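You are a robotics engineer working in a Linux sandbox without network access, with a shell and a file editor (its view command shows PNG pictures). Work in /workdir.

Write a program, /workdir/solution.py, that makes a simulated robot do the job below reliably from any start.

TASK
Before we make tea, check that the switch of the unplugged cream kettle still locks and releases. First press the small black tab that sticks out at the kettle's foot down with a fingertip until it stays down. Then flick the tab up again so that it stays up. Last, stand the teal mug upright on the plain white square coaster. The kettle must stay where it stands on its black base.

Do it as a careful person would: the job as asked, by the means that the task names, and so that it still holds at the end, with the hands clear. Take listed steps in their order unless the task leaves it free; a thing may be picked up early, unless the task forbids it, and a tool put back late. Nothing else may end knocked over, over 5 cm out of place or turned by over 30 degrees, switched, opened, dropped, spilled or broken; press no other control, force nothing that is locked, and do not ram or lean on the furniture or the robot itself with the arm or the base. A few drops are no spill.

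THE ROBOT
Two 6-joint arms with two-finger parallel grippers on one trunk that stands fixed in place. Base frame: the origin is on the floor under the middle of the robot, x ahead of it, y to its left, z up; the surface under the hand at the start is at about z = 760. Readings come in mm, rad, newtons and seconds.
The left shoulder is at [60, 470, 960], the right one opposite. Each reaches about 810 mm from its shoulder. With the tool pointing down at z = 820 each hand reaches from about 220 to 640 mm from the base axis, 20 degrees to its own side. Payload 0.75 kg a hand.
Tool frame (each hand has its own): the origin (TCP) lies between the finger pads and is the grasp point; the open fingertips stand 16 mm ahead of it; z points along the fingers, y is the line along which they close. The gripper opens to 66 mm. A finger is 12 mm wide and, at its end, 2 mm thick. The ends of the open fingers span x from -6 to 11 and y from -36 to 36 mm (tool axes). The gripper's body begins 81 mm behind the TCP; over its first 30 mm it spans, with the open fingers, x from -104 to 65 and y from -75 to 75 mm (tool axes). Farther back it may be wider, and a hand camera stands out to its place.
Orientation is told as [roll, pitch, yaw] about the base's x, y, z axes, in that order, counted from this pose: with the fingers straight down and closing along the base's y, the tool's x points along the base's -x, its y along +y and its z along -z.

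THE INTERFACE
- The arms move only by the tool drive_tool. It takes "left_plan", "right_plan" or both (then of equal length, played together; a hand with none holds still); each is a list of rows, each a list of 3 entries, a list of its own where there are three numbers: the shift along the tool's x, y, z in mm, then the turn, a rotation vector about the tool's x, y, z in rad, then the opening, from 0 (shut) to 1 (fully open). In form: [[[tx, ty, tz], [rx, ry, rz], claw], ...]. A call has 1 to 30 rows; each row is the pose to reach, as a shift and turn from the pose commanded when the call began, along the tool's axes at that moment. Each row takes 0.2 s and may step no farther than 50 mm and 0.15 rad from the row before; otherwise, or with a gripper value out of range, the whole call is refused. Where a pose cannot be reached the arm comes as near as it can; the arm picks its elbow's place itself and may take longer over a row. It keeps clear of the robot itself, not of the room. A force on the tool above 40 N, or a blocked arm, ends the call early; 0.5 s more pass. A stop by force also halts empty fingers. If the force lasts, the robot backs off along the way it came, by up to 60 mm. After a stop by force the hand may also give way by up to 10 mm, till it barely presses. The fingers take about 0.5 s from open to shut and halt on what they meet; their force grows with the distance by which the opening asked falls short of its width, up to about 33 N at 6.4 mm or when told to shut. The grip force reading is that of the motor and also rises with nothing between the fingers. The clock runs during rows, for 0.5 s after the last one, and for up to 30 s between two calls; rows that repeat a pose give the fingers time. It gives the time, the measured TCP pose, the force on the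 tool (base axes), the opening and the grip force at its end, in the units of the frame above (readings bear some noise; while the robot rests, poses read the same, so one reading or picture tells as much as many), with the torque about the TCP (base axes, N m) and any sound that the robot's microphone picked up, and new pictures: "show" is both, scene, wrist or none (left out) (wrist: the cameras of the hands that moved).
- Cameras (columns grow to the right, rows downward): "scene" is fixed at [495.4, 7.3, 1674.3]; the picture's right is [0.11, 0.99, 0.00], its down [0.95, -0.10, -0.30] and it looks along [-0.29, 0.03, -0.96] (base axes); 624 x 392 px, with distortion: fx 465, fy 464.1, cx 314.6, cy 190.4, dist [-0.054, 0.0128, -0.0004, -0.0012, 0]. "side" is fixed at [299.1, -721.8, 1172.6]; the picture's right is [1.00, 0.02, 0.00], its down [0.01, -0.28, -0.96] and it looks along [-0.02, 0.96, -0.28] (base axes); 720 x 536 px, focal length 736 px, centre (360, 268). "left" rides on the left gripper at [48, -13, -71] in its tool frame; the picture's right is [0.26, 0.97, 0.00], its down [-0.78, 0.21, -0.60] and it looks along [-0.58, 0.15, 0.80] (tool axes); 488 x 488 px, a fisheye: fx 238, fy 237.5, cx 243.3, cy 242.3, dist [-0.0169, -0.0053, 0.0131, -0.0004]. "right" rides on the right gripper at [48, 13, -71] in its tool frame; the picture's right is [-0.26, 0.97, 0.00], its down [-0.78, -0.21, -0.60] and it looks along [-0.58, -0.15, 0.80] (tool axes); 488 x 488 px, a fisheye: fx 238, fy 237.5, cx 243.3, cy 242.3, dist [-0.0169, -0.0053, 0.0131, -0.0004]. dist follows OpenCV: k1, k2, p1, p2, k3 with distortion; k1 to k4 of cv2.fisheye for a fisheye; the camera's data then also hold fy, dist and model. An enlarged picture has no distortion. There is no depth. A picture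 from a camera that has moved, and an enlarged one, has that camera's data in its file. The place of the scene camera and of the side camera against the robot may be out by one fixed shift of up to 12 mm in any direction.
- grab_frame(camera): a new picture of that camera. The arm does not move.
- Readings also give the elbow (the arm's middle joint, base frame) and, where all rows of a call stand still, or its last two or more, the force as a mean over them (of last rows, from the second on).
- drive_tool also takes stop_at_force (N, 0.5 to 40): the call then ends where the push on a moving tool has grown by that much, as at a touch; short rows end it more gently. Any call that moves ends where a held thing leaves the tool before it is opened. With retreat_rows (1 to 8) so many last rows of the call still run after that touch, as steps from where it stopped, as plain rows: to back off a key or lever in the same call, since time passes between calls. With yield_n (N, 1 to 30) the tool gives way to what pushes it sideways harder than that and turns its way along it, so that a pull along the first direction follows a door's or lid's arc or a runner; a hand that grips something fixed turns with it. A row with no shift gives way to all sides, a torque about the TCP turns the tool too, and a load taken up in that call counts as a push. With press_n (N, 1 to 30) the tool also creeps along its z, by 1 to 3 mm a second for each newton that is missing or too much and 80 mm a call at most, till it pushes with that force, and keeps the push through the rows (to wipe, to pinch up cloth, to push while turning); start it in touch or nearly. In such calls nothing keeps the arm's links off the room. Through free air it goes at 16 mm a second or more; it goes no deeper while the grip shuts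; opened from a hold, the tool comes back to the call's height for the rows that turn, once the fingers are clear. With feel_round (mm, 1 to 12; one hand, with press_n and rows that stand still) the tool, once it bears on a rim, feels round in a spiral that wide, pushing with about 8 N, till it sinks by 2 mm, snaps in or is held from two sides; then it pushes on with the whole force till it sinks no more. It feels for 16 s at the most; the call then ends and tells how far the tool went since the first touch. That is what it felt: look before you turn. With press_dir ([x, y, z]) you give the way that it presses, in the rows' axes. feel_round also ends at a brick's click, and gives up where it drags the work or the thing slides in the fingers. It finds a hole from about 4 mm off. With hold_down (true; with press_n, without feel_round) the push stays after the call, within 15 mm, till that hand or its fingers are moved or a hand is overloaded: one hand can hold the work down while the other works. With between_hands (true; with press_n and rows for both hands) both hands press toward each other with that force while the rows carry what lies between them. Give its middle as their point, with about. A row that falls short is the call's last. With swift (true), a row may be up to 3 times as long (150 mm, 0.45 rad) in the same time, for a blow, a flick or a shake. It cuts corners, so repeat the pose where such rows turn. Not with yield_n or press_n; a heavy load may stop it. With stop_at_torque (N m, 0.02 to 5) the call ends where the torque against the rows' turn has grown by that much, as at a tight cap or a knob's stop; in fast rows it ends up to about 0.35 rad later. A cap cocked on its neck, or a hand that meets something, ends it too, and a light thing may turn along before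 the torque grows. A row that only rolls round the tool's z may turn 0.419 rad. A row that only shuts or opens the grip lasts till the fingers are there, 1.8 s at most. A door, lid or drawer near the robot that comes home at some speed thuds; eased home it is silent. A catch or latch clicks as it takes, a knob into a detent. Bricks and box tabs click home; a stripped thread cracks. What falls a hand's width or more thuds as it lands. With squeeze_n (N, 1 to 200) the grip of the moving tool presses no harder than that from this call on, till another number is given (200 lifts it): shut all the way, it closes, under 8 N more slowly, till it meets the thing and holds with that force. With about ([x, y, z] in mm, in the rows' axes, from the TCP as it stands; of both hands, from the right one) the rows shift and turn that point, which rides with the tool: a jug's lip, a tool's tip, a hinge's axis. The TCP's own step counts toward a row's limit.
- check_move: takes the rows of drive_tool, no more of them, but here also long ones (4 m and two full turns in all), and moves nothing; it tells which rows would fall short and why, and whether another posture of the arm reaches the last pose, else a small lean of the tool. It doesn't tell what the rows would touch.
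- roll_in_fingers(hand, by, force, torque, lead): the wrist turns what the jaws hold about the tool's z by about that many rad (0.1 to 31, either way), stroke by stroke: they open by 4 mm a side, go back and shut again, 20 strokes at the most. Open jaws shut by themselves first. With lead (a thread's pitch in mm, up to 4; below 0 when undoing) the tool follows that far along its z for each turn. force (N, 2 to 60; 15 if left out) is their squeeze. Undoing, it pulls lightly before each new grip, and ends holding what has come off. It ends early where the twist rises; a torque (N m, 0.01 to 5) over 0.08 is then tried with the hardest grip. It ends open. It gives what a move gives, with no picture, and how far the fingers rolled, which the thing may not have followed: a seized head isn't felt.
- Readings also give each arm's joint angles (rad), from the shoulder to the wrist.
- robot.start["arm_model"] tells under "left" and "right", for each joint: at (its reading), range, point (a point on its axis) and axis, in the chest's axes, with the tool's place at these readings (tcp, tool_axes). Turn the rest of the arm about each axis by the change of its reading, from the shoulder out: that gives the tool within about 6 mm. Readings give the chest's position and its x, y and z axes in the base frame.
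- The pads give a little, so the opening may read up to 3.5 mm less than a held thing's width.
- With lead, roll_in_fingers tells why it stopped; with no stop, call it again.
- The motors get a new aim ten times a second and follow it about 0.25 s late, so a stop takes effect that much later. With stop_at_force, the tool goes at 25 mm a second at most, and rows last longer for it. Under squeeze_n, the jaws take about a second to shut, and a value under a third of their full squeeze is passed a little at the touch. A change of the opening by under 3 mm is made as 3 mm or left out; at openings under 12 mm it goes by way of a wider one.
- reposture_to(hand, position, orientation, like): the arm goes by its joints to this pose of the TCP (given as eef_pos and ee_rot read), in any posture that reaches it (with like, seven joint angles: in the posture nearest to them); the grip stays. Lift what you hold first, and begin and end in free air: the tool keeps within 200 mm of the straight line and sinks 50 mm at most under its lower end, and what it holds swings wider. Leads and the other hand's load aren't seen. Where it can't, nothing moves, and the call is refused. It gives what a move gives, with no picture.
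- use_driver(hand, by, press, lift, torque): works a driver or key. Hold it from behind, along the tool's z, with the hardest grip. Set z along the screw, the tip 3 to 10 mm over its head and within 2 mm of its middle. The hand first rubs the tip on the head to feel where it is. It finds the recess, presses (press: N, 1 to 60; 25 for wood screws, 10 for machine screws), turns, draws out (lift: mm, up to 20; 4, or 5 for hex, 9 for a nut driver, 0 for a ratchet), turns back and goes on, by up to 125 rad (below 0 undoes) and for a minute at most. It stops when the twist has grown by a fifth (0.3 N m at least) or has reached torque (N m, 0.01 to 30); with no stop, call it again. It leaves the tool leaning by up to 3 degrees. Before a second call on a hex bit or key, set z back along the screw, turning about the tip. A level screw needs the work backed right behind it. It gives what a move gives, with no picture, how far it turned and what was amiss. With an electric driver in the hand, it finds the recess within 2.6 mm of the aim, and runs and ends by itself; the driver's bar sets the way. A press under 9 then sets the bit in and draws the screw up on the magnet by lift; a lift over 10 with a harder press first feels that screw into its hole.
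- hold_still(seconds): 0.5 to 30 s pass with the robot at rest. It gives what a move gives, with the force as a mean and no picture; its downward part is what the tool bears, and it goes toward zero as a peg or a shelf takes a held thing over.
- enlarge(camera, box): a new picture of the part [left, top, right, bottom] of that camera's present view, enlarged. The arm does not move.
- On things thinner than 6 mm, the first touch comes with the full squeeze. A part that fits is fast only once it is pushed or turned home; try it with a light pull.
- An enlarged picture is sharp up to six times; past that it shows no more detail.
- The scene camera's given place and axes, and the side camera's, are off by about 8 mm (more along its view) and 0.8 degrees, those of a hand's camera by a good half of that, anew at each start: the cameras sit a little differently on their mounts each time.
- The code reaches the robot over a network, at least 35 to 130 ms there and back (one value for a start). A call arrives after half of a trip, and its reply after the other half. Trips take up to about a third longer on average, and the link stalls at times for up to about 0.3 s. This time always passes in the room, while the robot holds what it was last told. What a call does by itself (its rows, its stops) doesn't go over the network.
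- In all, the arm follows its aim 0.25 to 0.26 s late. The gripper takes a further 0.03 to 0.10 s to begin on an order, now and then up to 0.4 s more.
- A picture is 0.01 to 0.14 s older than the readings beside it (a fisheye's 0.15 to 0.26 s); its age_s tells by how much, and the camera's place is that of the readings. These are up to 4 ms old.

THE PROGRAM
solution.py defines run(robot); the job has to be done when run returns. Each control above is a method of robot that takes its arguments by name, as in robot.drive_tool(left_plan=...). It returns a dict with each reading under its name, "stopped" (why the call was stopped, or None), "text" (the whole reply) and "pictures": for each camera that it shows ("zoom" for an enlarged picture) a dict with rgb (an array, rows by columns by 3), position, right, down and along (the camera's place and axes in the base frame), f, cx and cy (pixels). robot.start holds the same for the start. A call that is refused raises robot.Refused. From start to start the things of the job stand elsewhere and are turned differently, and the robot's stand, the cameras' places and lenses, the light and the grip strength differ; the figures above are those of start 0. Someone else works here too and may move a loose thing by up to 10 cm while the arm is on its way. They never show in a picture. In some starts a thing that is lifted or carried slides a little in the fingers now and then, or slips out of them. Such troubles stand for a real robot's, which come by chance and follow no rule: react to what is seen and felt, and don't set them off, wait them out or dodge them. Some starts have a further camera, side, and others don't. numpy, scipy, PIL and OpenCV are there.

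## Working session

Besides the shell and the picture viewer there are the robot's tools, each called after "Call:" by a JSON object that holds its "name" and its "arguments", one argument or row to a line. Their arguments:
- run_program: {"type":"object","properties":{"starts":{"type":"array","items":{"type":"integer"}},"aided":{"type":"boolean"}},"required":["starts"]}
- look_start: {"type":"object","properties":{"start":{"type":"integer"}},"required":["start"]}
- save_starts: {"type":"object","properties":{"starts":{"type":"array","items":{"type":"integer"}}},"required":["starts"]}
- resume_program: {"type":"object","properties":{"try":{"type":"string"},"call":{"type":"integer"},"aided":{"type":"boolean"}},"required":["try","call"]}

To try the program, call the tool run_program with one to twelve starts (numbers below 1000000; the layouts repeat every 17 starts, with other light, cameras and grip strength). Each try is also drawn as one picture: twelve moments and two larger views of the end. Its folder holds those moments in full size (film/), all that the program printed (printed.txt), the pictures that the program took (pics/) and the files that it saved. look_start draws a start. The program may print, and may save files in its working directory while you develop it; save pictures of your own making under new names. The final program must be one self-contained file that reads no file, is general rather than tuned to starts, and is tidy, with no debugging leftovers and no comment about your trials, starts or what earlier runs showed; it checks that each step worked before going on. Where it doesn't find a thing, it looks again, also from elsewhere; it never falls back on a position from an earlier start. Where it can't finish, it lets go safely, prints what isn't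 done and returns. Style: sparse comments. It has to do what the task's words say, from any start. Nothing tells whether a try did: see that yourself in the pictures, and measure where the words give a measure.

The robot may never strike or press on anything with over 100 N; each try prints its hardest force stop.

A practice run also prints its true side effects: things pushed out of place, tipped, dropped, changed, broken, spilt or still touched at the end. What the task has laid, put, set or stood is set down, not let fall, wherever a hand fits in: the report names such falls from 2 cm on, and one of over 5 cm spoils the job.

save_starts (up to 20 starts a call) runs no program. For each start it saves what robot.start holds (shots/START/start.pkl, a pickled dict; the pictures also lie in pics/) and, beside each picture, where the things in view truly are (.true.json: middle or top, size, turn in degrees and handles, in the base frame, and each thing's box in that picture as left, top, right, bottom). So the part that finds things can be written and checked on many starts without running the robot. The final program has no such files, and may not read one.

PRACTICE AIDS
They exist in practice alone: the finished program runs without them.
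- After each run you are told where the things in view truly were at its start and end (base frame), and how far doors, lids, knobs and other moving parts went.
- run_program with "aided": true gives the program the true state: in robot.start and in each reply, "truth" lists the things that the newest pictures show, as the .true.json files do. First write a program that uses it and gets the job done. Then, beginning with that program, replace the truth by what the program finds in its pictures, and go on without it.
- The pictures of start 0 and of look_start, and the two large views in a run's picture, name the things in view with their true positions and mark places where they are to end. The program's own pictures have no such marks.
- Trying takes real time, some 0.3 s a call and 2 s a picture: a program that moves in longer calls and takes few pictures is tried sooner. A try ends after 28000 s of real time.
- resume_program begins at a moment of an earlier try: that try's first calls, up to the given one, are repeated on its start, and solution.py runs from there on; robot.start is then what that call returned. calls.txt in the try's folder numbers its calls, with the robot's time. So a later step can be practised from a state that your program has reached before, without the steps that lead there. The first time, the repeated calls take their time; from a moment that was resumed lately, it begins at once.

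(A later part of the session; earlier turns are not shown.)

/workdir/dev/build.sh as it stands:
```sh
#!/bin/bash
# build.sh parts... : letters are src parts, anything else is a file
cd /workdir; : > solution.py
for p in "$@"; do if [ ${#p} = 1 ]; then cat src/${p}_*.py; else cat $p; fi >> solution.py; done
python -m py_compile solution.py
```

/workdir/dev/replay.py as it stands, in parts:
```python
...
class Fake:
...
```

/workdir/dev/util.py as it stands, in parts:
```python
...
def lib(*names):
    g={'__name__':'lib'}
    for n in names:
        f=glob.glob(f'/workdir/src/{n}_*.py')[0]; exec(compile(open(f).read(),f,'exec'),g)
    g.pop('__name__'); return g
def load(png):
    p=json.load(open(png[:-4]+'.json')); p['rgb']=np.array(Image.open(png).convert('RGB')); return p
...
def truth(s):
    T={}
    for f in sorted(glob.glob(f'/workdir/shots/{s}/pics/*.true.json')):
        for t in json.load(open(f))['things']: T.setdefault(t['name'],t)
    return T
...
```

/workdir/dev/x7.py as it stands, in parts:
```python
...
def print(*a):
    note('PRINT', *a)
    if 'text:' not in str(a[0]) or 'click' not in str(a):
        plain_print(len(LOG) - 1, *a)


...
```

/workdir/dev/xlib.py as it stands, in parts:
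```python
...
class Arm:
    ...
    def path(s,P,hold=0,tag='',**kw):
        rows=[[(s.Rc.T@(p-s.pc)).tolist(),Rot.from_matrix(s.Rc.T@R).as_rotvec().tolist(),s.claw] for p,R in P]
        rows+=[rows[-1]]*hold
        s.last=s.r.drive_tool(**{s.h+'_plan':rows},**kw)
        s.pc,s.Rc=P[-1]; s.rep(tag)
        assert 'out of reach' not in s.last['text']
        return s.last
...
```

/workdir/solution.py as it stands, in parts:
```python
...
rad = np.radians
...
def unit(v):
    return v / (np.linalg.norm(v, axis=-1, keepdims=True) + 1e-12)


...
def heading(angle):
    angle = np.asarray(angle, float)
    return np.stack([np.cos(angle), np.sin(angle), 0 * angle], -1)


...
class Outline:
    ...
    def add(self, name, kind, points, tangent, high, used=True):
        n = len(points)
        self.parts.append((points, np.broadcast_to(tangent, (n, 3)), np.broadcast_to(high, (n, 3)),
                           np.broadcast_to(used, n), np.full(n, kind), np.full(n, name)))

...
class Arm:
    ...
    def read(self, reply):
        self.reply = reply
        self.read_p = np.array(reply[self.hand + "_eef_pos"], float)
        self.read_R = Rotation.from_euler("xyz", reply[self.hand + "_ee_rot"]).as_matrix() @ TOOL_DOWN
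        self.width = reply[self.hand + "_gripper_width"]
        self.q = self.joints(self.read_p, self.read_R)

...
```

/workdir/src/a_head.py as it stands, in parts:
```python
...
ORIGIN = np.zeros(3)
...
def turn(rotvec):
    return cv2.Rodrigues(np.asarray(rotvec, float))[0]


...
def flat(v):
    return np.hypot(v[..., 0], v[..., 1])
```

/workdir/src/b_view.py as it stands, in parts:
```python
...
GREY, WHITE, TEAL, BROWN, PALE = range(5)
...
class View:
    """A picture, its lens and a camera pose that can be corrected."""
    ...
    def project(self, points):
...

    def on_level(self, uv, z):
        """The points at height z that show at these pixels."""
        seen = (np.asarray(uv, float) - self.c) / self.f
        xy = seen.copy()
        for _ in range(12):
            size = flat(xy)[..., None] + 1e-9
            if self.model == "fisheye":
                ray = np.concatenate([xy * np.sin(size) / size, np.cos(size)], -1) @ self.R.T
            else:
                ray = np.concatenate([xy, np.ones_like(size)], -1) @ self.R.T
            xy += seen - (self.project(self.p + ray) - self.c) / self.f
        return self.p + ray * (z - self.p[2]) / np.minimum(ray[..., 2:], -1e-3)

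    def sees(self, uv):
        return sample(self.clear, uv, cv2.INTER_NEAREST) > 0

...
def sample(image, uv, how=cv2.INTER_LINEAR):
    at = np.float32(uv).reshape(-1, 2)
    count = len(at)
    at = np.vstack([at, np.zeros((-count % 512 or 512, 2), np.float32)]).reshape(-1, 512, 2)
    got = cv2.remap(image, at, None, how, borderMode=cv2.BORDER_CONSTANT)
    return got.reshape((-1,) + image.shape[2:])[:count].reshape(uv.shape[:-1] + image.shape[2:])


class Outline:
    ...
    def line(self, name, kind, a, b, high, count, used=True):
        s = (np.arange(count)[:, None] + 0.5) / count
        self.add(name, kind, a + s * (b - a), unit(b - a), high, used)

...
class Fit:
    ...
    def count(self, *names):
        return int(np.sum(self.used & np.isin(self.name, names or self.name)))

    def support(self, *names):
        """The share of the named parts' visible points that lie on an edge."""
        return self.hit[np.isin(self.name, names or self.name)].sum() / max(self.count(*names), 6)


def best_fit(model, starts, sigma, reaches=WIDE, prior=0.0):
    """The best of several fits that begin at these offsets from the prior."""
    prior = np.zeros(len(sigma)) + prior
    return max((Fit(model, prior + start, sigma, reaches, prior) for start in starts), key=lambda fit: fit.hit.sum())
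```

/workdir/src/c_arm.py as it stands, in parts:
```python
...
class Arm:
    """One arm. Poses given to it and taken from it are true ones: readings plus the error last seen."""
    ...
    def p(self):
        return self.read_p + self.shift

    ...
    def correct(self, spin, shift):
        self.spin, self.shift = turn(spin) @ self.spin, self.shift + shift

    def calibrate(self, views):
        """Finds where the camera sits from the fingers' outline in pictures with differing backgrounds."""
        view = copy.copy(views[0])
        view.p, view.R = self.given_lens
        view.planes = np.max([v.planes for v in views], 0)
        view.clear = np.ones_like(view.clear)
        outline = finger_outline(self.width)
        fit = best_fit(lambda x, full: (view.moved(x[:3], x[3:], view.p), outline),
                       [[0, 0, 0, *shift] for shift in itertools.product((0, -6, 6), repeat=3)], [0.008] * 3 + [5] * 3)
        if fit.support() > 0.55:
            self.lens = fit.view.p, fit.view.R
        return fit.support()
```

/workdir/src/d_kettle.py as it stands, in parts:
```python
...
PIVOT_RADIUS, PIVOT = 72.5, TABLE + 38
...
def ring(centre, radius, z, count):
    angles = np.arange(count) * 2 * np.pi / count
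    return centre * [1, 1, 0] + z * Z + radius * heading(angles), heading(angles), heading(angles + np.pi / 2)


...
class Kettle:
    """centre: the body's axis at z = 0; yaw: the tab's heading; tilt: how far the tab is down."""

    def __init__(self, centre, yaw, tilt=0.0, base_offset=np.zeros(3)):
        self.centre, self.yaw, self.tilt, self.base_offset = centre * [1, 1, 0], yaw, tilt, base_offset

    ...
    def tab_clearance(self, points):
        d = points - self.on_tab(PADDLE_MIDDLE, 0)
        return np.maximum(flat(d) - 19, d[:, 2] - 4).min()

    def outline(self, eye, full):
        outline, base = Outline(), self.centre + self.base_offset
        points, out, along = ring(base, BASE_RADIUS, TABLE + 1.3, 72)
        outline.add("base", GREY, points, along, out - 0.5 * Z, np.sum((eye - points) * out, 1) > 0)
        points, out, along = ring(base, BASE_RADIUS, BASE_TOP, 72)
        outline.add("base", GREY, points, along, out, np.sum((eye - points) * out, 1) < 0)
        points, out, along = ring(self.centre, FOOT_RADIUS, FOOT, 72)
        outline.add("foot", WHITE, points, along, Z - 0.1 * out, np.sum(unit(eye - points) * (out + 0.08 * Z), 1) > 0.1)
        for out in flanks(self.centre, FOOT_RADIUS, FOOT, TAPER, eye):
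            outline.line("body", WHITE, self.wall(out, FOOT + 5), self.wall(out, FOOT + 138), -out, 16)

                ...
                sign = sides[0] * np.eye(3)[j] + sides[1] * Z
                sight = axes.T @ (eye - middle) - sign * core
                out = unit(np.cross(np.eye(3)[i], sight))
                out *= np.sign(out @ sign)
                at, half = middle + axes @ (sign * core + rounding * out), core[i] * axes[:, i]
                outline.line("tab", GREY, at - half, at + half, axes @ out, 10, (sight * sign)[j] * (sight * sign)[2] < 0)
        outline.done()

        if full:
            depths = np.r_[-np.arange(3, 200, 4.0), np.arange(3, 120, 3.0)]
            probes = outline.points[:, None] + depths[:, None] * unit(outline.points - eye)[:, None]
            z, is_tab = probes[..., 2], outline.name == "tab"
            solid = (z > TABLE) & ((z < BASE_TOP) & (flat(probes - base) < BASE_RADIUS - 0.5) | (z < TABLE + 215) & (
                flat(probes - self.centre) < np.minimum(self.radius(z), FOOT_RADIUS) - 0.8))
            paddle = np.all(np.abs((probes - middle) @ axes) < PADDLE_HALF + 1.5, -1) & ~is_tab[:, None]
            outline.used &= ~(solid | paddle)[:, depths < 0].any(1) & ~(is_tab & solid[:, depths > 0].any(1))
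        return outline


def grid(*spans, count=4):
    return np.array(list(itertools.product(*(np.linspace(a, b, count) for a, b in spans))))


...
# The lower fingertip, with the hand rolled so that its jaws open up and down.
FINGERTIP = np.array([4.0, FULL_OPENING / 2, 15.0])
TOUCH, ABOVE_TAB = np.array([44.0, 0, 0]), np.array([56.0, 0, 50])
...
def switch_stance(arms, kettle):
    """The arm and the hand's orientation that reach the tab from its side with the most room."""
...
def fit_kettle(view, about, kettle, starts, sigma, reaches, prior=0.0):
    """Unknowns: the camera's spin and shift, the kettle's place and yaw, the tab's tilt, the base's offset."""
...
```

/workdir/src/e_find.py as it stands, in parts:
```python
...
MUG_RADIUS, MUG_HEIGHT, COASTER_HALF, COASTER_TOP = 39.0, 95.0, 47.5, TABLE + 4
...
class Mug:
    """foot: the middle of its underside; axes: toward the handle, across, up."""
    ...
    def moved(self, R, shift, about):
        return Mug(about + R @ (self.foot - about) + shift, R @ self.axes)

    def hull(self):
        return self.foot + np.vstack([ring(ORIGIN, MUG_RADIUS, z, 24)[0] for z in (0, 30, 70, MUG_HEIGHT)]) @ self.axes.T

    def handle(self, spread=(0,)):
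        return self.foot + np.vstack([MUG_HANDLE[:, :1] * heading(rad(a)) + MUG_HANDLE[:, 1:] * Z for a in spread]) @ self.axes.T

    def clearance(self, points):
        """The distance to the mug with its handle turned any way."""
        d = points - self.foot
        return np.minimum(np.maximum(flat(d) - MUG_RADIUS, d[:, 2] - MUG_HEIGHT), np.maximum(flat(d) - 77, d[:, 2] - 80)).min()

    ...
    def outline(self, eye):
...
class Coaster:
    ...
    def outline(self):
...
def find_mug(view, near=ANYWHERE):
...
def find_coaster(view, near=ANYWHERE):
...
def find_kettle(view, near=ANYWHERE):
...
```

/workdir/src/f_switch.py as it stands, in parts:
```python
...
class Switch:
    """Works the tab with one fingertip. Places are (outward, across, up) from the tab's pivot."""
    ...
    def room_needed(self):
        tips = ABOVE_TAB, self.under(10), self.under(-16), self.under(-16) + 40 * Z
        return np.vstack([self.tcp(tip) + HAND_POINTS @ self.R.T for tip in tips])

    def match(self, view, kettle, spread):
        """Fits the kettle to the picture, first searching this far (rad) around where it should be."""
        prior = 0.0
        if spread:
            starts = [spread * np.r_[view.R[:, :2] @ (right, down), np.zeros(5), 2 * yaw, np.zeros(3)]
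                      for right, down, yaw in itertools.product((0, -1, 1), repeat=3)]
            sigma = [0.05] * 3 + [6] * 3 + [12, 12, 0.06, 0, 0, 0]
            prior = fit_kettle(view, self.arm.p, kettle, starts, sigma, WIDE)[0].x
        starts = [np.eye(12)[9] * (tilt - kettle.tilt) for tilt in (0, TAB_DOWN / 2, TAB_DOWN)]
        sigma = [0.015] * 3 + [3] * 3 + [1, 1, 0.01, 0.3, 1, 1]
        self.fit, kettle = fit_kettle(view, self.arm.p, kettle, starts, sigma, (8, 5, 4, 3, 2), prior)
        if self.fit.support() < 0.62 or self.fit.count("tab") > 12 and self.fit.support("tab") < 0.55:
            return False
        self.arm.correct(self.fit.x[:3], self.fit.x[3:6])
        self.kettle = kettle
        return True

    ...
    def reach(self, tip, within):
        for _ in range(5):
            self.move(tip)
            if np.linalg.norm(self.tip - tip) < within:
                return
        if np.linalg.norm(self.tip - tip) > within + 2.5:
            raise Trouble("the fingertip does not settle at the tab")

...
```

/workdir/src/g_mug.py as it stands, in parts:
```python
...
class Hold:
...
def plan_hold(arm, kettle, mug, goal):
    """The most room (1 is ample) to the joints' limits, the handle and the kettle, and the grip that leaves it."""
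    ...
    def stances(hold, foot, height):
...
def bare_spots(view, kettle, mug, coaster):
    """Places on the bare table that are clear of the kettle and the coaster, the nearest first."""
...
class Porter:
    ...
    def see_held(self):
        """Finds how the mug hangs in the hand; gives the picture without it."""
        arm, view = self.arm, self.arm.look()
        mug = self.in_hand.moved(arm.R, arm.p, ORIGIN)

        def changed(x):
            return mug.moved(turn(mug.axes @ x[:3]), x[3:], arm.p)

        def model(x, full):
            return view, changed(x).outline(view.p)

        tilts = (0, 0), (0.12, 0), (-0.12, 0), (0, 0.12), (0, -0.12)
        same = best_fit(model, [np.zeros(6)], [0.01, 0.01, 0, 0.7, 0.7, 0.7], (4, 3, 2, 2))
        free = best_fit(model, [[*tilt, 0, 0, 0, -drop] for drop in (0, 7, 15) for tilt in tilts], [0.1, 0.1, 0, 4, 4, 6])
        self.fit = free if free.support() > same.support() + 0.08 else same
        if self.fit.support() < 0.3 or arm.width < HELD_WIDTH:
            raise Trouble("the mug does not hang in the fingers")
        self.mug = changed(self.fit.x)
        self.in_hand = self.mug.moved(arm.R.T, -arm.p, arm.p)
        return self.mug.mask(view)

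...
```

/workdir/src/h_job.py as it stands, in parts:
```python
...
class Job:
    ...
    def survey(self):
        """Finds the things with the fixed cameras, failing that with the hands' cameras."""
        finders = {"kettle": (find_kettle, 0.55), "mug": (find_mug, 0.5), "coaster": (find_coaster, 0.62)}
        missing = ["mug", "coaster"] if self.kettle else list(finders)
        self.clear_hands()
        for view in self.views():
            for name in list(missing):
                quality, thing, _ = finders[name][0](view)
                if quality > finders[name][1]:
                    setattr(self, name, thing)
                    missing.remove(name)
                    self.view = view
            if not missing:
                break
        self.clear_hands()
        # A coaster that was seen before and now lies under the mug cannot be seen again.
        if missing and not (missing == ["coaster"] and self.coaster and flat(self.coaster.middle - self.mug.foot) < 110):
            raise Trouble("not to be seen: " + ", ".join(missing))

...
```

View /workdir/runs/016_start159/film.png

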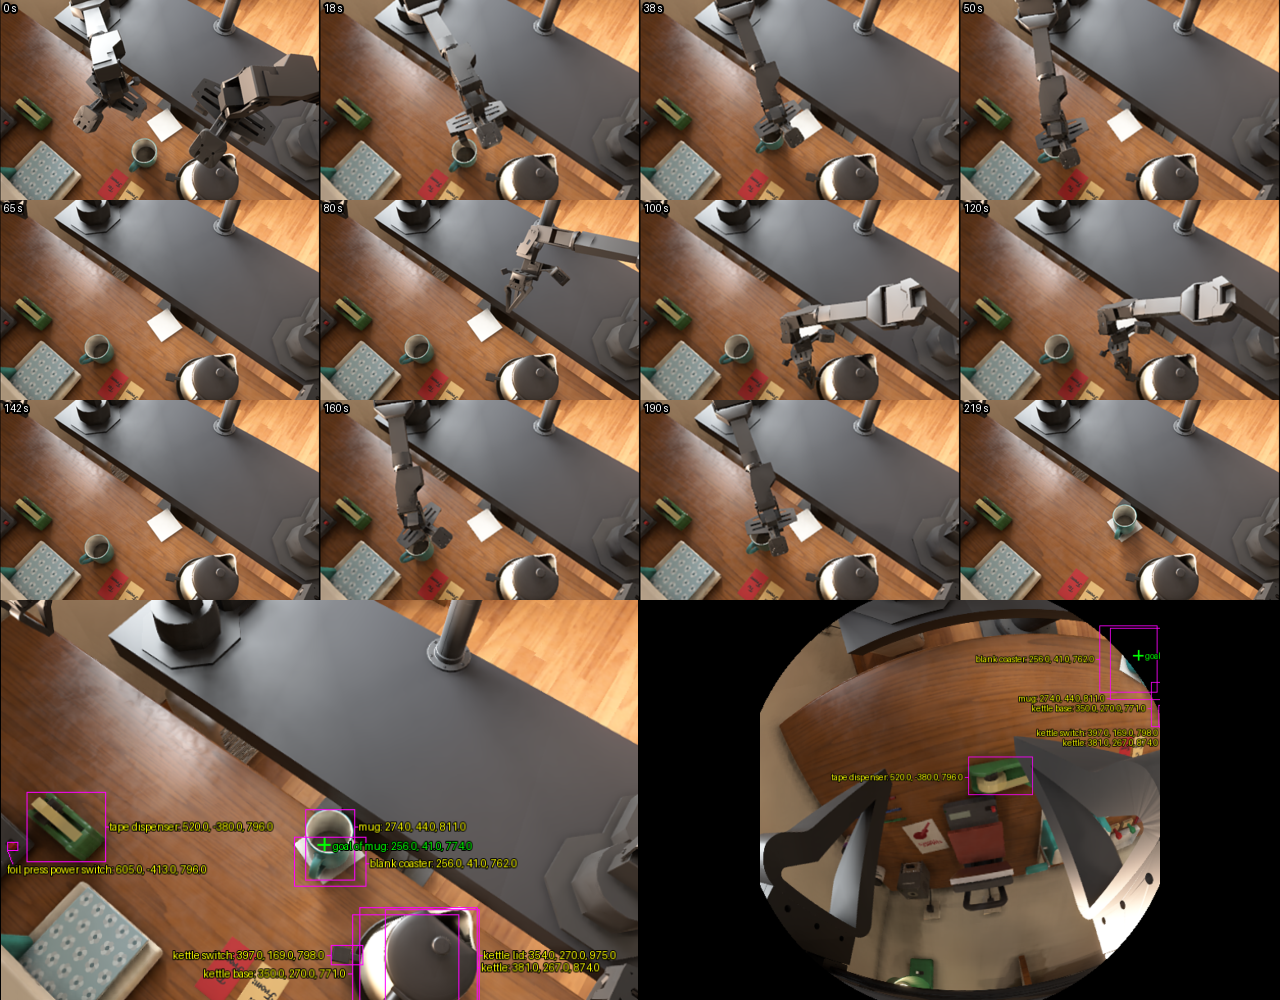

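```bash
cd /workdir && cat dev/mc.py; cat dev/replay.py | head -60
```

```text
import sys,time,re,io,contextlib,traceback; sys.path.insert(0,'/workdir/dev')
from replay import *
import copy
from multiprocessing import Pool
g=lib('a','b','c','d','e','f','g','h'); g['__name__']='x'
for k,v in list(g.items()):
    if not k.startswith('__'): globals()[k]=v
STARTS=pickle.load(open('/workdir/dev/starts.pkl','rb')); SHOT={s:start(s) for s in range(17)}; TR={s:truth(s) for s in range(17)}
class W: pass
def play(self,aims):
    for a in aims:
        p,R=self.pose_at(a); P=p+HAND_POINTS@R.T; upper=turn(a[0]*Z)@turn(a[1]*Y); el=self.shoulder+UPPER_ARM*upper[:,0]; wr=p-HAND*R[:,2]
        def rec(k,v):
            if v<W.gap.get(k,(1e9,))[0]: W.gap[k]=(round(v),W.phase)
        rec('hand-kettle',W.k.clearance(P)); rec('arm-kettle',W.k.clearance(np.linspace(el,wr,12))-30)
        if W.phase!='switch': rec('hand-tab',W.k.tab_clearance(P))
        if W.held is not None:
            W.m=W.held.moved(R,p,ORIGIN); H=np.vstack([W.m.hull(),W.m.handle()]); rec('mug-kettle',W.k.clearance(H)); rec('mug-tab',W.k.tab_clearance(H))
        elif W.phase!='porter':
            d=P-W.m.foot; rec('hand-mug',min(np.maximum(flat(d)-39,d[:,2]-95).min(),np.linalg.norm(P[:,None]-W.m.handle(),axis=-1).min()-6))
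        if W.phase!='switch': rec('hand-table',P[:,2].min()-TABLE)
    self.aim=aims[-1]; self.q=self.aim-trailing(self.aim,self.ways); self.read_p,self.read_R=self.pose_at(self.q); self.reply={'text':'','stopped':None}; return True
def grip(self,o):
    self.opening=o; self.width=o or 4
    if o==0 and W.held is None: W.held=W.m.moved(self.R.T,-self.p,self.p)
    if o and W.held is not None: W.m=Mug(W.m.foot*[1,1,0]+TABLE*Z,W.m.axes); W.held=None
Arm.play,Arm.grip,Arm.look,Arm.calibrate=play,grip,lambda s:None,lambda s,v:1
def see(self,first=False):
    W.phase='switch'; t=self.kettle.tilt; self.kettle=Kettle(W.k.centre,W.k.yaw,t); tip=self.tip
    if abs(tip[1])<3 and -10<tip[2]<3 and not W.pressed: self.kettle.tilt=TAB_DOWN; W.pressed=True
    if W.pressed and tip[0]<48 and -17<tip[2]<-8: self.kettle.tilt=0
Switch.see=see
def see_mug(self):
    W.phase='porter'
    if W.shift is not None and self.arm.p[2]<TABLE+170: W.m=Mug(W.shift,W.m.axes); W.shift=None
    d=flat(W.m.foot-self.mug.foot); self.mug=Mug(W.m.foot,W.m.axes); return d,None
def see_held(self): self.in_hand=W.held; self.mug=self.in_hand.moved(self.arm.R,self.arm.p,ORIGIN)
def see_coaster(self,v): self.coaster=W.c; return True
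def set_down(self): self.arm.go(self.arm.p-(self.mug.foot[2]-TABLE-2)*Z); self.mug=self.in_hand.moved(self.arm.R,self.arm.p,ORIGIN)
Porter.see_mug,Porter.see_held,Porter.see_coaster,Porter.set_down=see_mug,see_held,see_coaster,set_down
def survey(self,*names):
    W.phase='park'; self.clear_hands(); e=W.err+W.rng.normal(size=3)*[.3,.3,0]; W.phase='travel'
    if self.kettle is None: self.kettle=Kettle(W.k.centre+e+W.kerr,W.k.yaw+W.yerr)
    self.mug=Mug(W.m.foot+e,W.m.axes); self.coaster=Coaster(W.c.middle+e,0); self.view=W.view
Job.survey=survey; Job.fixed_view=lambda s,c:None
g['find_mug']=lambda v,*a:(1,Mug(W.m.foot+W.err,W.m.axes),None)
ch=Job.clear_hands
def clear_hands(s): W.phase='park'; ch(s)
Job.clear_hands=clear_hands
class Refused(Exception): pass
def free(foot,ax,k,c,gap=10):
    m=Mug(foot,ax); H=np.vstack([m.hull(),m.handle()])
    return min(k.clearance(H),k.tab_clearance(H),flat(H-k.centre).min()-90)>gap and flat(H-c.middle).min()>60
def one(seed):
    rng=W.rng=np.random.default_rng(seed); s=seed%17; T=TR[s]; W.k=Kettle(np.r_[T['kettle base']['centre'][:2],0.],rad(295))
    if MODE=='own':
        y=rad(T['mug']['yaw']); W.m=Mug(np.r_[T['mug']['centre'][:2],760.]-19*heading(y),turn(y*Z)); W.c=Coaster(np.r_[T['blank coaster']['centre'][:2],0.],0)
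    else:
        while True:
            W.c=Coaster(np.array([rng.uniform(250,470),rng.uniform(-200,60),0]),0); W.m=Mug(np.array([rng.uniform(330,550),rng.uniform(-210,80),760]),turn(rng.uniform(0,7)*Z))
            if flat(W.c.middle-W.k.centre)>180 and free(W.m.foot,W.m.axes,W.k,W.c) and 120<flat(W.m.foot-W.c.middle)<260 and W.k.tab_clearance(W.c.middle[None])>55: break
    W.shift=None
    if rng.random()<.9:
        for _ in range(99):
            f=W.m.foot+rng.uniform(40,100)*heading(rng.uniform(0,7))
            if free(f,W.m.axes,W.k,W.c): W.shift=f; break
    desc='k %s m %s %.0f c %s to %s'%(W.k.centre[:2],W.m.foot[:2].round(),np.degrees(np.arctan2(W.m.axes[1,0],W.m.axes[0,0])),W.c.middle[:2].round(),None if W.shift is None else W.shift[:2].round())
    W.err,W.kerr,W.yerr=rng.normal(size=3)*[10,10,0],rng.normal(size=3)*[3,3,0],rng.normal()*.02
    W.view=View(SHOT[s]['pictures']['scene']); W.gap={}; W.held=None; W.pressed=False; W.phase='prepare'
    st=dict(STARTS[rng.integers(len(STARTS))],pictures=SHOT[s]['pictures']); r=Fake(st); r.Refused=Refused
    out=io.StringIO()
    with contextlib.redirect_stdout(out):
        try: run(r)
        except Exception: print(traceback.format_exc())
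    L=list(dict.fromkeys(out.getvalue().strip().split('\n')))
    return seed,s,desc,L,W.gap
if __name__=='__main__':
    MODE=sys.argv[1]; seeds=range(int(sys.argv[2]),int(sys.argv[3])) if len(sys.argv)==4 else [int(a) for a in sys.argv[4:]]; bad=0; least={}
    for seed,s,desc,L,gap in Pool(2).imap(one,seeds):
        tight={k:v for k,v in gap.items() if v[0]<6}; bad+=L[-1]!='done'
        for k,v in gap.items(): least[k]=min(least.get(k,v),v)
        if L!=['done'] or tight: print(seed,'L%d'%s,desc,[l[:60] for l in L[:3]+L[3:][-1:]],tight,flush=True)
    print('failed',bad,'of',len(seeds),least)
import sys; sys.path.insert(0,'/workdir/dev')
from util import *
class Fake:
    def __init__(s,start): s.start=start; s.next=None
    def grab_frame(s,camera): return s.next
def looks(g,run,hand,calibrate=4,raw=False):
    """(arm snapshot, view, truth) for each wrist picture of a logged run"""
    import copy
    log=pickle.load(open(f'/workdir/runs/{run}/log.pkl','rb')); f=Fake(log[0][2]); a=g['Arm'](f,hand)
    if calibrate:
        V=[g['View'](log[0][2]['pictures'][hand])]+[g['View'](r['pictures'][hand]) for n,kw,r in log if n=='grab_frame' and kw['camera']==hand][:calibrate-1]
        a.cal=a.calibrate(V)
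    out=[]; T={}
    for n,kw,r in log:
        T.update({t['name']:t for t in r.get('truth',[])})
        if 't' in r: a.read(r)
        if n=='grab_frame' and kw['camera']==hand:
            f.next=r; out.append((copy.copy(a),a.look(),dict(T)))
    return out
```

```bash
cd /workdir && time timeout 560 python dev/mc.py any 0 300 | cut -c1-260
```

```text
17 L0 k [350. 270.] m [464.   4.] 6 c [335. -89.] to [528.  46.] ['there is no room to take the mug to its place', 'not done: stand the mug on the coaster'] {}
30 L13 k [400. 170.] m [529. -97.] -168 c [305. -33.] to [ 565. -164.] ['the mug is in the way of the tab and cannot be set aside', 'not done: press the tab down; flick the tab up; stand the mu'] {}
35 L1 k [400. 220.] m [536.  65.] 39 c [324. -81.] to [603.  70.] ['the mug is in the way of the tab and cannot be set aside', 'not done: press the tab down; flick the tab up; stand the mu'] {}
74 L6 k [350. 270.] m [512. -31.] 125 c [ 362. -142.] to [607. -11.] ['there is no room to take the mug to its place', 'not done: stand the mug on the coaster'] {}
75 L7 k [400. 220.] m [476. -12.] 14 c [ 297. -160.] to [566.  21.] ['there is no room to take the mug to its place', 'not done: stand the mug on the coaster'] {}
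78 L10 k [350. 220.] m [487.  -4.] -12 c [ 437. -135.] to [554.  64.] ['there is no room to take the mug to its place', 'not done: stand the mug on the coaster'] {}
80 L12 k [400. 220.] m [338. -38.] -125 c [ 412. -195.] to [389. -97.] ['the mug is in the way of the tab and cannot be set aside', 'not done: press the tab down; flick the tab up; stand the mu'] {}
81 L13 k [400. 170.] m [531. -33.] 178 c [ 346. -145.] to [583.  10.] ['there is no room to take the mug to its place', 'the mug is in the way of the tab and cannot be set aside', 'not done: press the tab down; flick the tab up; stand the mu'] {}
92 L7 k [400. 220.] m [331. -25.] 17 c [ 439. -191.] to [281. -42.] ['the mug is in the way of the tab and cannot be set aside', 'not done: press the tab down; flick the tab up; stand the mu'] {}
103 L1 k [400. 220.] m [370.  39.] -16 c [ 319. -142.] to [365. -18.] ['the mug is in the way of the tab and cannot be set aside', 'not done: press the tab down; flick the tab up; stand the mu'] {}
127 L8 k [350. 170.] m [452.  15.] -29 c [ 312. -165.] to [371.   4.] ['done'] {'mug-tab': (4, 'porter')}
132 L13 k [400. 170.] m [537.  71.] 117 c [384. -60.] to None ['the mug is in the way of the tab and cannot be set aside', 'not done: press the tab down; flick the tab up; stand the mu'] {}
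133 L14 k [350. 170.] m [528.  63.] 25 c [ 413. -157.] to [620.  94.] ['there is no room to take the mug to its place', 'not done: stand the mug on the coaster'] {}
135 L16 k [350. 270.] m [528.  76.] 90 c [ 371. -127.] to [440.  41.] ['there is no room to take the mug to its place', 'not done: stand the mug on the coaster'] {}
148 L12 k [400. 220.] m [535. -70.] 109 c [ 324. -182.] to [614. -10.] ['there is no room to take the mug to its place', 'not done: stand the mug on the coaster'] {}
real	9m20.023s
user	0m0.907s
sys	0m0.103s
```

```bash
cd /workdir && pgrep -af mc.py; python - <<'E'
import sys,glob; sys.path.insert(0,'dev')
from replay import *
import re
for s in range(17):
    T=truth(s); m=T['mug']; y=np.radians(m['yaw']); M=np.array(m['centre'][:2])-19*np.array([np.cos(y),np.sin(y)]); c=np.array(T['blank coaster']['centre'][:2])
    moves=[]
    for f in glob.glob('runs/01[1-6]*/notes.txt'):
        if int(f.split('start')[1].split('/')[0])%17!=s: continue
        P=[]
        for l in open(f):
            if ' hold ' in l and 'hold' in l.split()[1]: 
                P.append(None)
            if ' mug sup' in l: P.append(np.array([float(x) for x in l.split('foot [')[1].split(']')[0].split()][:2]))
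        first=[p for p in P[:next((i for i,p in enumerate(P) if p is None),len(P))]]
        if first and np.linalg.norm(first[-1]-M)>35: moves.append(first[-1].round().astype(int).tolist())
    print(s,'k',T['kettle base']['centre'][:2],'m',M.round(),m['yaw'],'c',c,'d %.0f'%np.linalg.norm(M-c),'r %.0f'%np.linalg.norm(M-[60,-470]),moves)
E
```

```text
0 k [350.0, 270.0] m [ 405. -123.] -41.0 c [292.   1.] d 167 r 489 [[471, -85], [331, -120]]
1 k [400.0, 220.0] m [468. -92.] -73.0 c [305. -26.] d 176 r 557 []
2 k [400.0, 270.0] m [486. -90.] -17.0 c [338. -41.] d 156 r 570 []
3 k [400.0, 270.0] m [ 456. -127.] 177.0 c [421.   2.] d 134 r 524 [[456, -189]]
4 k [350.0, 270.0] m [ 401. -137.] 41.0 c [268. -67.] d 150 r 476 []
5 k [400.0, 220.0] m [ 546. -141.] -130.0 c [426. -13.] d 176 r 587 []
6 k [350.0, 270.0] m [387.  58.] -1.0 c [256.  40.] d 132 r 621 [[369, -12], [361, -24]]
7 k [400.0, 220.0] m [ 371. -160.] -13.0 c [460.  37.] d 216 r 440 [[354, -220], [383, -110]]
8 k [350.0, 170.0] m [364. -57.] -48.0 c [255. -12.] d 118 r 513 []
9 k [350.0, 220.0] m [ 463. -178.] -143.0 c [404.  12.] d 199 r 498 [[506, -128]]
10 k [350.0, 220.0] m [ 378. -142.] -166.0 c [288. -38.] d 138 r 457 []
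11 k [400.0, 220.0] m [ 403. -146.] -91.0 c [409. -23.] d 123 r 472 []
12 k [400.0, 220.0] m [ 373. -160.] -113.0 c [392. -11.] d 150 r 441 []
13 k [400.0, 170.0] m [462. -74.] -104.0 c [ 331. -184.] d 171 r 564 [[455, -140], [449, -127], [453, -7]]
14 k [350.0, 170.0] m [ 429. -155.] -50.0 c [270. -26.] d 205 r 485 []
15 k [350.0, 270.0] m [ 495. -100.] 162.0 c [270. -14.] d 241 r 571 []
16 k [350.0, 270.0] m [366. -99.] -145.0 c [359.  42.] d 141 r 481 []
```

```bash
cd /workdir && cat > dev/taside.py <<'E'
import sys; sys.path.insert(0,'/workdir/dev')
from replay import *
from multiprocessing import Pool
g=lib('a','b','c','d','e','f','g','h')
for k,v in list(g.items()):
    if not k.startswith('__'): globals()[k]=v
def parked(s):
    for f in sorted(glob.glob('/workdir/runs/01[2-6]*/log.pkl')):
        if int(f.split('start')[1].split('/')[0])%17==s:
            log=pickle.load(open(f,'rb')); pic=next((r['pictures']['scene'] for n,kw,r in log if n=='grab_frame' and kw['camera']=='scene'),None)
            if pic is not None: return log[0][2],pic
def paint(view,m,c):
    rgb=np.uint8(view.rgb); mask=np.zeros(rgb.shape[:2],np.uint8)
    for P in (m.hull(),m.handle((-15,15)),c.middle+grid((-70,70),(-70,70),(0,0),count=2)): cv2.fillConvexPoly(mask,cv2.convexHull(np.int32(view.project(P))),1)
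    view.rgb[cv2.dilate(mask,np.ones((9,9)))>0]=np.median(sample(view.rgb,view.project(m.foot+ring(ORIGIN,110,0,40)[0])),0)
def one(s):
    st,pic=parked(s); view=View(pic); k,m0,c0=find_kettle(view)[1],find_mug(view)[1],find_coaster(view)[1]; paint(view,m0,c0)
    r=Fake(st); arms=Arm(r,'left'),Arm(r,'right'); arm,R=switch_stance(arms,k); need=Switch(arm,k,R).room_needed(); rng=np.random.default_rng(s); out=[]; n=0
    while n<8:
        c=Coaster(np.array([rng.uniform(k.centre[0]-100,470),rng.uniform(-200,60),0]),0); m=Mug(np.array([rng.uniform(350,540),rng.uniform(-180,60),760]),turn(rng.uniform(0,7)*Z)); H=np.vstack([m.hull(),m.handle()])
        if not(flat(c.middle-k.centre)>180 and 115<flat(m.foot-c.middle)<250 and k.tab_clearance(c.middle[None])>55 and min(k.clearance(H),k.tab_clearance(H))>25 and m.clearance(need)<18): continue
        n+=1; spots=[p for p in bare_spots(view,k,m,c) if Mug(p).clearance(need)>50]
        got=next((i for i,p in enumerate(spots[:30]) if plan_hold(arms[1],k,m,p)[0]>.05),None)
        if got is None: out.append('L%d k %s m %s c %s clear %.0f spots %d %s'%(s,k.centre[:2].round(),m.foot[:2].round(),c.middle[:2].round(),m.clearance(need),len(spots),[p[:2].tolist() for p in spots[:30:8]]))
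    return out
if __name__=='__main__':
    n=0
    for o in Pool(2).imap(one,range(17)):
        for l in o: print(l,flush=True); n+=1
    print(n,'of',17*8)
E
time timeout 500 python dev/taside.py
```

```text
L12 k [388. 227.] m [517.  51.] c [362.  -2.] clear -5 spots 158 [[522.0, -120.0], [468.0, -138.0], [468.0, -156.0], [450.0, -174.0]]
1 of 136
real	1m16.198s
user	2m27.177s
sys	0m1.087s
```

```bash
cd /workdir && cp -r src keep/src_v2 && dev/build.sh a b c d e f g h && (python -m pyflakes solution.py 2>&1 | head); awk 'length>118{print FILENAME":"FNR": "length": "$0}' src/*.py; python - <<'E'
import re,ast
s=open('solution.py').read(); t=ast.parse(s)
names=set()
for n in ast.walk(t):
    if isinstance(n,(ast.FunctionDef,ast.ClassDef)): names.add(n.name)
    if isinstance(n,ast.Name) and isinstance(n.ctx,ast.Store): names.add(n.id)
    if isinstance(n,ast.Attribute) and isinstance(n.ctx,ast.Store): names.add(n.attr)
    if isinstance(n,ast.arg): names.add(n.arg)
print([n for n in names if len(re.findall(r'\b'+n+r'\b',s))<2])
E
```

```text
python3.13: No module named pyflakes
src/c_arm.py:22: 119:     """How far (rad) the joints trail their commands after moving these ways; the shoulder's share grows with reach."""
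src/c_arm.py:189: 119:                        [[0, 0, 0, *shift] for shift in itertools.product((0, -6, 6), repeat=3)], [0.008] * 3 + [5] * 3)
src/d_kettle.py:38: 119:         return self.centre + PIVOT_RADIUS * heading(self.yaw) + PIVOT * Z + turn(self.yaw * Z) @ turn(tilt * Y) @ point
src/d_kettle.py:59: 120:         outline.add("foot", WHITE, points, along, Z - 0.1 * out, np.sum(unit(eye - points) * (out + 0.08 * Z), 1) > 0.1)
src/d_kettle.py:79: 122:                 outline.line("tab", GREY, at - half, at + half, axes @ out, 10, (sight * sign)[j] * (sight * sign)[2] < 0)
src/d_kettle.py:150: 125:         return Kettle(kettle.centre + [*x[6:8], 0], kettle.yaw + x[8], kettle.tilt + x[9], kettle.base_offset + [*x[10:], 0])
src/e_find.py:4: 120: MUG_HANDLE = np.array([(47, 76), (56, 73), (64, 67), (69, 58), (71, 48), (69, 38), (65, 29), (58, 21), (49, 15)], float)
src/e_find.py:5: 124: KETTLE_HANDLE = np.array([(72, 195), (98, 195), (114, 187), (122, 170), (125, 130), (127, 85), (121, 66), (105, 57)], float)
src/e_find.py:24: 121:         return self.foot + np.vstack([ring(ORIGIN, MUG_RADIUS, z, 24)[0] for z in (0, 30, 70, MUG_HEIGHT)]) @ self.axes.T
src/e_find.py:27: 129:         return self.foot + np.vstack([MUG_HANDLE[:, :1] * heading(rad(a)) + MUG_HANDLE[:, 1:] * Z for a in spread]) @ self.axes.T
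src/e_find.py:32: 127:         return np.minimum(np.maximum(flat(d) - MUG_RADIUS, d[:, 2] - MUG_HEIGHT), np.maximum(flat(d) - 77, d[:, 2] - 80)).min()
src/e_find.py:149: 119:         face = fit.view.project(coaster.middle + grid((-38, 38), (-38, 38), (0, 0), count=6) @ turn(coaster.yaw * Z).T)
src/g_mug.py:36: 119:         for (first, take), (last, give) in itertools.product(sorted(takes)[-5:], sorted(stances(hold, goal, 90))[-7:]):
src/g_mug.py:37: 128:             way = [mug.moved(turn(share * (give - take) * Z), share * (goal - mug.foot), mug.foot) for share in (0.33, 0.67, 1)]
src/g_mug.py:109: 122:         free = best_fit(model, [[*tilt, 0, 0, 0, -drop] for drop in (0, 7, 15) for tilt in tilts], [0.1, 0.1, 0, 4, 4, 6])
src/g_mug.py:127: 120:         self.fit = fit = best_fit(model, [[0] * 6 + [*start, 0] for start in itertools.product((0, -10, 10), repeat=2)],
src/h_job.py:69: 121:         if missing and not (missing == ["coaster"] and self.coaster and flat(self.coaster.middle - self.mug.foot) < 110):
['run', 'on_level']
```

```bash
cd /workdir && grep -l on_level dev/*.py; python - <<'E'
def edit(f,*pairs):
    s=open('src/'+f).read()
    for a,b in pairs:
        assert s.count(a)==1,(f,a,s.count(a))
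        s=s.replace(a,b)
    open('src/'+f,'w').write(s)
s=open('src/b_view.py').read(); a=s.index('    def on_level'); b=s.index('    def sees'); open('src/b_view.py','w').write(s[:a]+s[b:])
edit('c_arm.py',
 ('''"""How far (rad) the joints trail their commands after moving these ways; the shoulder's share grows with reach."""''','''"""How far (rad) the joints trail their commands after moving these ways."""'''),
 ('''        fit = best_fit(lambda x, full: (view.moved(x[:3], x[3:], view.p), outline),
                       [[0, 0, 0, *shift] for shift in itertools.product((0, -6, 6), repeat=3)], [0.008] * 3 + [5] * 3)
''','''        starts = [[0, 0, 0, *shift] for shift in itertools.product((0, -6, 6), repeat=3)]
        fit = best_fit(lambda x, full: (view.moved(x[:3], x[3:], view.p), outline), starts, [0.008] * 3 + [5] * 3)
'''))
edit('d_kettle.py',
 ('base_offset=np.zeros(3)','base_offset=ORIGIN'),
 ('''        return self.centre + PIVOT_RADIUS * heading(self.yaw) + PIVOT * Z + turn(self.yaw * Z) @ turn(tilt * Y) @ point
''','''        pivot = self.centre + PIVOT_RADIUS * heading(self.yaw) + PIVOT * Z
        return pivot + turn(self.yaw * Z) @ turn(tilt * Y) @ point
'''),
 ('''        outline.add("foot", WHITE, points, along, Z - 0.1 * out, np.sum(unit(eye - points) * (out + 0.08 * Z), 1) > 0.1)
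''','''        facing = np.sum(unit(eye - points) * (out + 0.08 * Z), 1) > 0.1
        outline.add("foot", WHITE, points, along, Z - 0.1 * out, facing)
'''),
 ('''                outline.line("tab", GREY, at - half, at + half, axes @ out, 10, (sight * sign)[j] * (sight * sign)[2] < 0)
''','''                on_contour = (sight * sign)[j] * (sight * sign)[2] < 0
                outline.line("tab", GREY, at - half, at + half, axes @ out, 10, on_contour)
'''),
 ('''        if full:
            depths = np.r_[-np.arange(3, 200, 4.0), np.arange(3, 120, 3.0)]
''','''        if full:
            # Edges behind the body or the tab are left out, and so are the tab's edges before the black base.
            depths = np.r_[-np.arange(3, 200, 4.0), np.arange(3, 120, 3.0)]
''') if False else ('FINGERTIP = np.array','FINGERTIP = np.array'),
 ('''        return Kettle(kettle.centre + [*x[6:8], 0], kettle.yaw + x[8], kettle.tilt + x[9], kettle.base_offset + [*x[10:], 0])
''','''        return Kettle(kettle.centre + [*x[6:8], 0], kettle.yaw + x[8], kettle.tilt + x[9],
                      kettle.base_offset + [*x[10:], 0])
'''),
 ('''    def outline(self, eye, full):
''','''    def outline(self, eye, full):
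        """The edges that face the eye; with full, less those that are hidden or lost against the kettle."""
'''))
edit('e_find.py',
 ('''MUG_HANDLE = np.array([(47, 76), (56, 73), (64, 67), (69, 58), (71, 48), (69, 38), (65, 29), (58, 21), (49, 15)], float)
KETTLE_HANDLE = np.array([(72, 195), (98, 195), (114, 187), (122, 170), (125, 130), (127, 85), (121, 66), (105, 57)], float)
''','''# The handles' centre lines, as (outward, up).
MUG_HANDLE = np.array([(47, 76), (56, 73), (64, 67), (69, 58), (71, 48), (69, 38), (65, 29), (58, 21), (49, 15)])
KETTLE_HANDLE = np.array([(72, 195), (98, 195), (114, 187), (122, 170), (125, 130), (127, 85), (121, 66), (105, 57)])
'''),
 ('''        return self.foot + np.vstack([ring(ORIGIN, MUG_RADIUS, z, 24)[0] for z in (0, 30, 70, MUG_HEIGHT)]) @ self.axes.T
''','''        points = np.vstack([ring(ORIGIN, MUG_RADIUS, z, 24)[0] for z in (0, 30, 70, MUG_HEIGHT)])
        return self.foot + points @ self.axes.T
'''),
 ('''        return self.foot + np.vstack([MUG_HANDLE[:, :1] * heading(rad(a)) + MUG_HANDLE[:, 1:] * Z for a in spread]) @ self.axes.T
''','''        points = np.vstack([MUG_HANDLE[:, :1] * heading(rad(angle)) + MUG_HANDLE[:, 1:] * Z for angle in spread])
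        return self.foot + points @ self.axes.T
'''),
 ('''        return np.minimum(np.maximum(flat(d) - MUG_RADIUS, d[:, 2] - MUG_HEIGHT), np.maximum(flat(d) - 77, d[:, 2] - 80)).min()
''','''        body, handle = np.maximum(flat(d) - MUG_RADIUS, d[:, 2] - MUG_HEIGHT), np.maximum(flat(d) - 77, d[:, 2] - 80)
        return min(body.min(), handle.min())
'''),
 ('''        face = fit.view.project(coaster.middle + grid((-38, 38), (-38, 38), (0, 0), count=6) @ turn(coaster.yaw * Z).T)
''','''        spots = grid((-38, 38), (-38, 38), (0, 0), count=6) @ turn(coaster.yaw * Z).T
        face = fit.view.project(coaster.middle + spots)
'''))
edit('f_switch.py',
 ('''        self.fit, kettle = fit_kettle(view, self.arm.p, kettle, starts, sigma, (8, 5, 4, 3, 2), prior)
        if self.fit.support() < 0.62 or self.fit.count("tab") > 12 and self.fit.support("tab") < 0.55:
            return False
        self.arm.correct(self.fit.x[:3], self.fit.x[3:6])
''','''        fit, kettle = fit_kettle(view, self.arm.p, kettle, starts, sigma, (8, 5, 4, 3, 2), prior)
        if fit.support() < 0.62 or fit.count("tab") > 12 and fit.support("tab") < 0.55:
            return False
        self.arm.correct(fit.x[:3], fit.x[3:6])
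'''))
edit('g_mug.py',
 ('''        for (first, take), (last, give) in itertools.product(sorted(takes)[-5:], sorted(stances(hold, goal, 90))[-7:]):
            way = [mug.moved(turn(share * (give - take) * Z), share * (goal - mug.foot), mug.foot) for share in (0.33, 0.67, 1)]
''','''        gives = stances(hold, goal, 90)
        for (first, take), (last, give) in itertools.product(sorted(takes)[-5:], sorted(gives)[-7:]):
            way = [mug.moved(turn(share * (give - take) * Z), share * (goal - mug.foot), mug.foot)
                   for share in (0.33, 0.67, 1)]
'''),
 ('''        same = best_fit(model, [np.zeros(6)], [0.01, 0.01, 0, 0.7, 0.7, 0.7], (4, 3, 2, 2))
        free = best_fit(model, [[*tilt, 0, 0, 0, -drop] for drop in (0, 7, 15) for tilt in tilts], [0.1, 0.1, 0, 4, 4, 6])
''','''        slips = [[*tilt, 0, 0, 0, -drop] for drop in (0, 7, 15) for tilt in tilts]
        same = best_fit(model, [np.zeros(6)], [0.01, 0.01, 0, 0.7, 0.7, 0.7], (4, 3, 2, 2))
        free = best_fit(model, slips, [0.1, 0.1, 0, 4, 4, 6])
'''),
 ('''        self.fit = fit = best_fit(model, [[0] * 6 + [*start, 0] for start in itertools.product((0, -10, 10), repeat=2)],
                                  [0.015, 0.015, 0, 0, 0, 3, 12, 12, 0.08])
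''','''        starts = [[0] * 6 + [*start, 0] for start in itertools.product((0, -10, 10), repeat=2)]
        self.fit = fit = best_fit(model, starts, [0.015, 0.015, 0, 0, 0, 3, 12, 12, 0.08])
'''))
edit('h_job.py',
 ('''        # A coaster that was seen before and now lies under the mug cannot be seen again.
        if missing and not (missing == ["coaster"] and self.coaster and flat(self.coaster.middle - self.mug.foot) < 110):
''','''        under_mug = missing == ["coaster"] and self.coaster and flat(self.coaster.middle - self.mug.foot) < 110
        if missing and not under_mug:
'''))
E
dev/build.sh a b c d e f g h && awk 'length>118' solution.py; wc -l solution.py; grep -n '#' solution.py; tail -c 300 solution.py | cat -A | tail -4; grep -nE 'open\(|pickle|truth' solution.py
```

```text
1263 solution.py
48:# ---------------------------------------------------------------- pictures and outline fitting
50:# Kinds of edge: which of the planes (warm, blue, teal, brown) may rise across them.
206:# ---------------------------------------------------------------- arms
400:# ---------------------------------------------------------------- the kettle
504:# The lower fingertip, with the hand rolled so that its jaws open up and down.
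564:# ---------------------------------------------------------------- mug, coaster and the search for things
567:# The handles' centre lines, as (outward, up).
766:# ---------------------------------------------------------------- the switch
875:# ---------------------------------------------------------------- moving the mug
1126:# ---------------------------------------------------------------- the job
            job.attempt(job.prepare if not job.ready else job.work_switch if FLICK in job.to_do else job.place_mug)$
    for _ in range(2):$
        job.attempt(job.clear_hands)$
    print("not done: " + "; ".join(job.to_do) if job.to_do else "done")$
```

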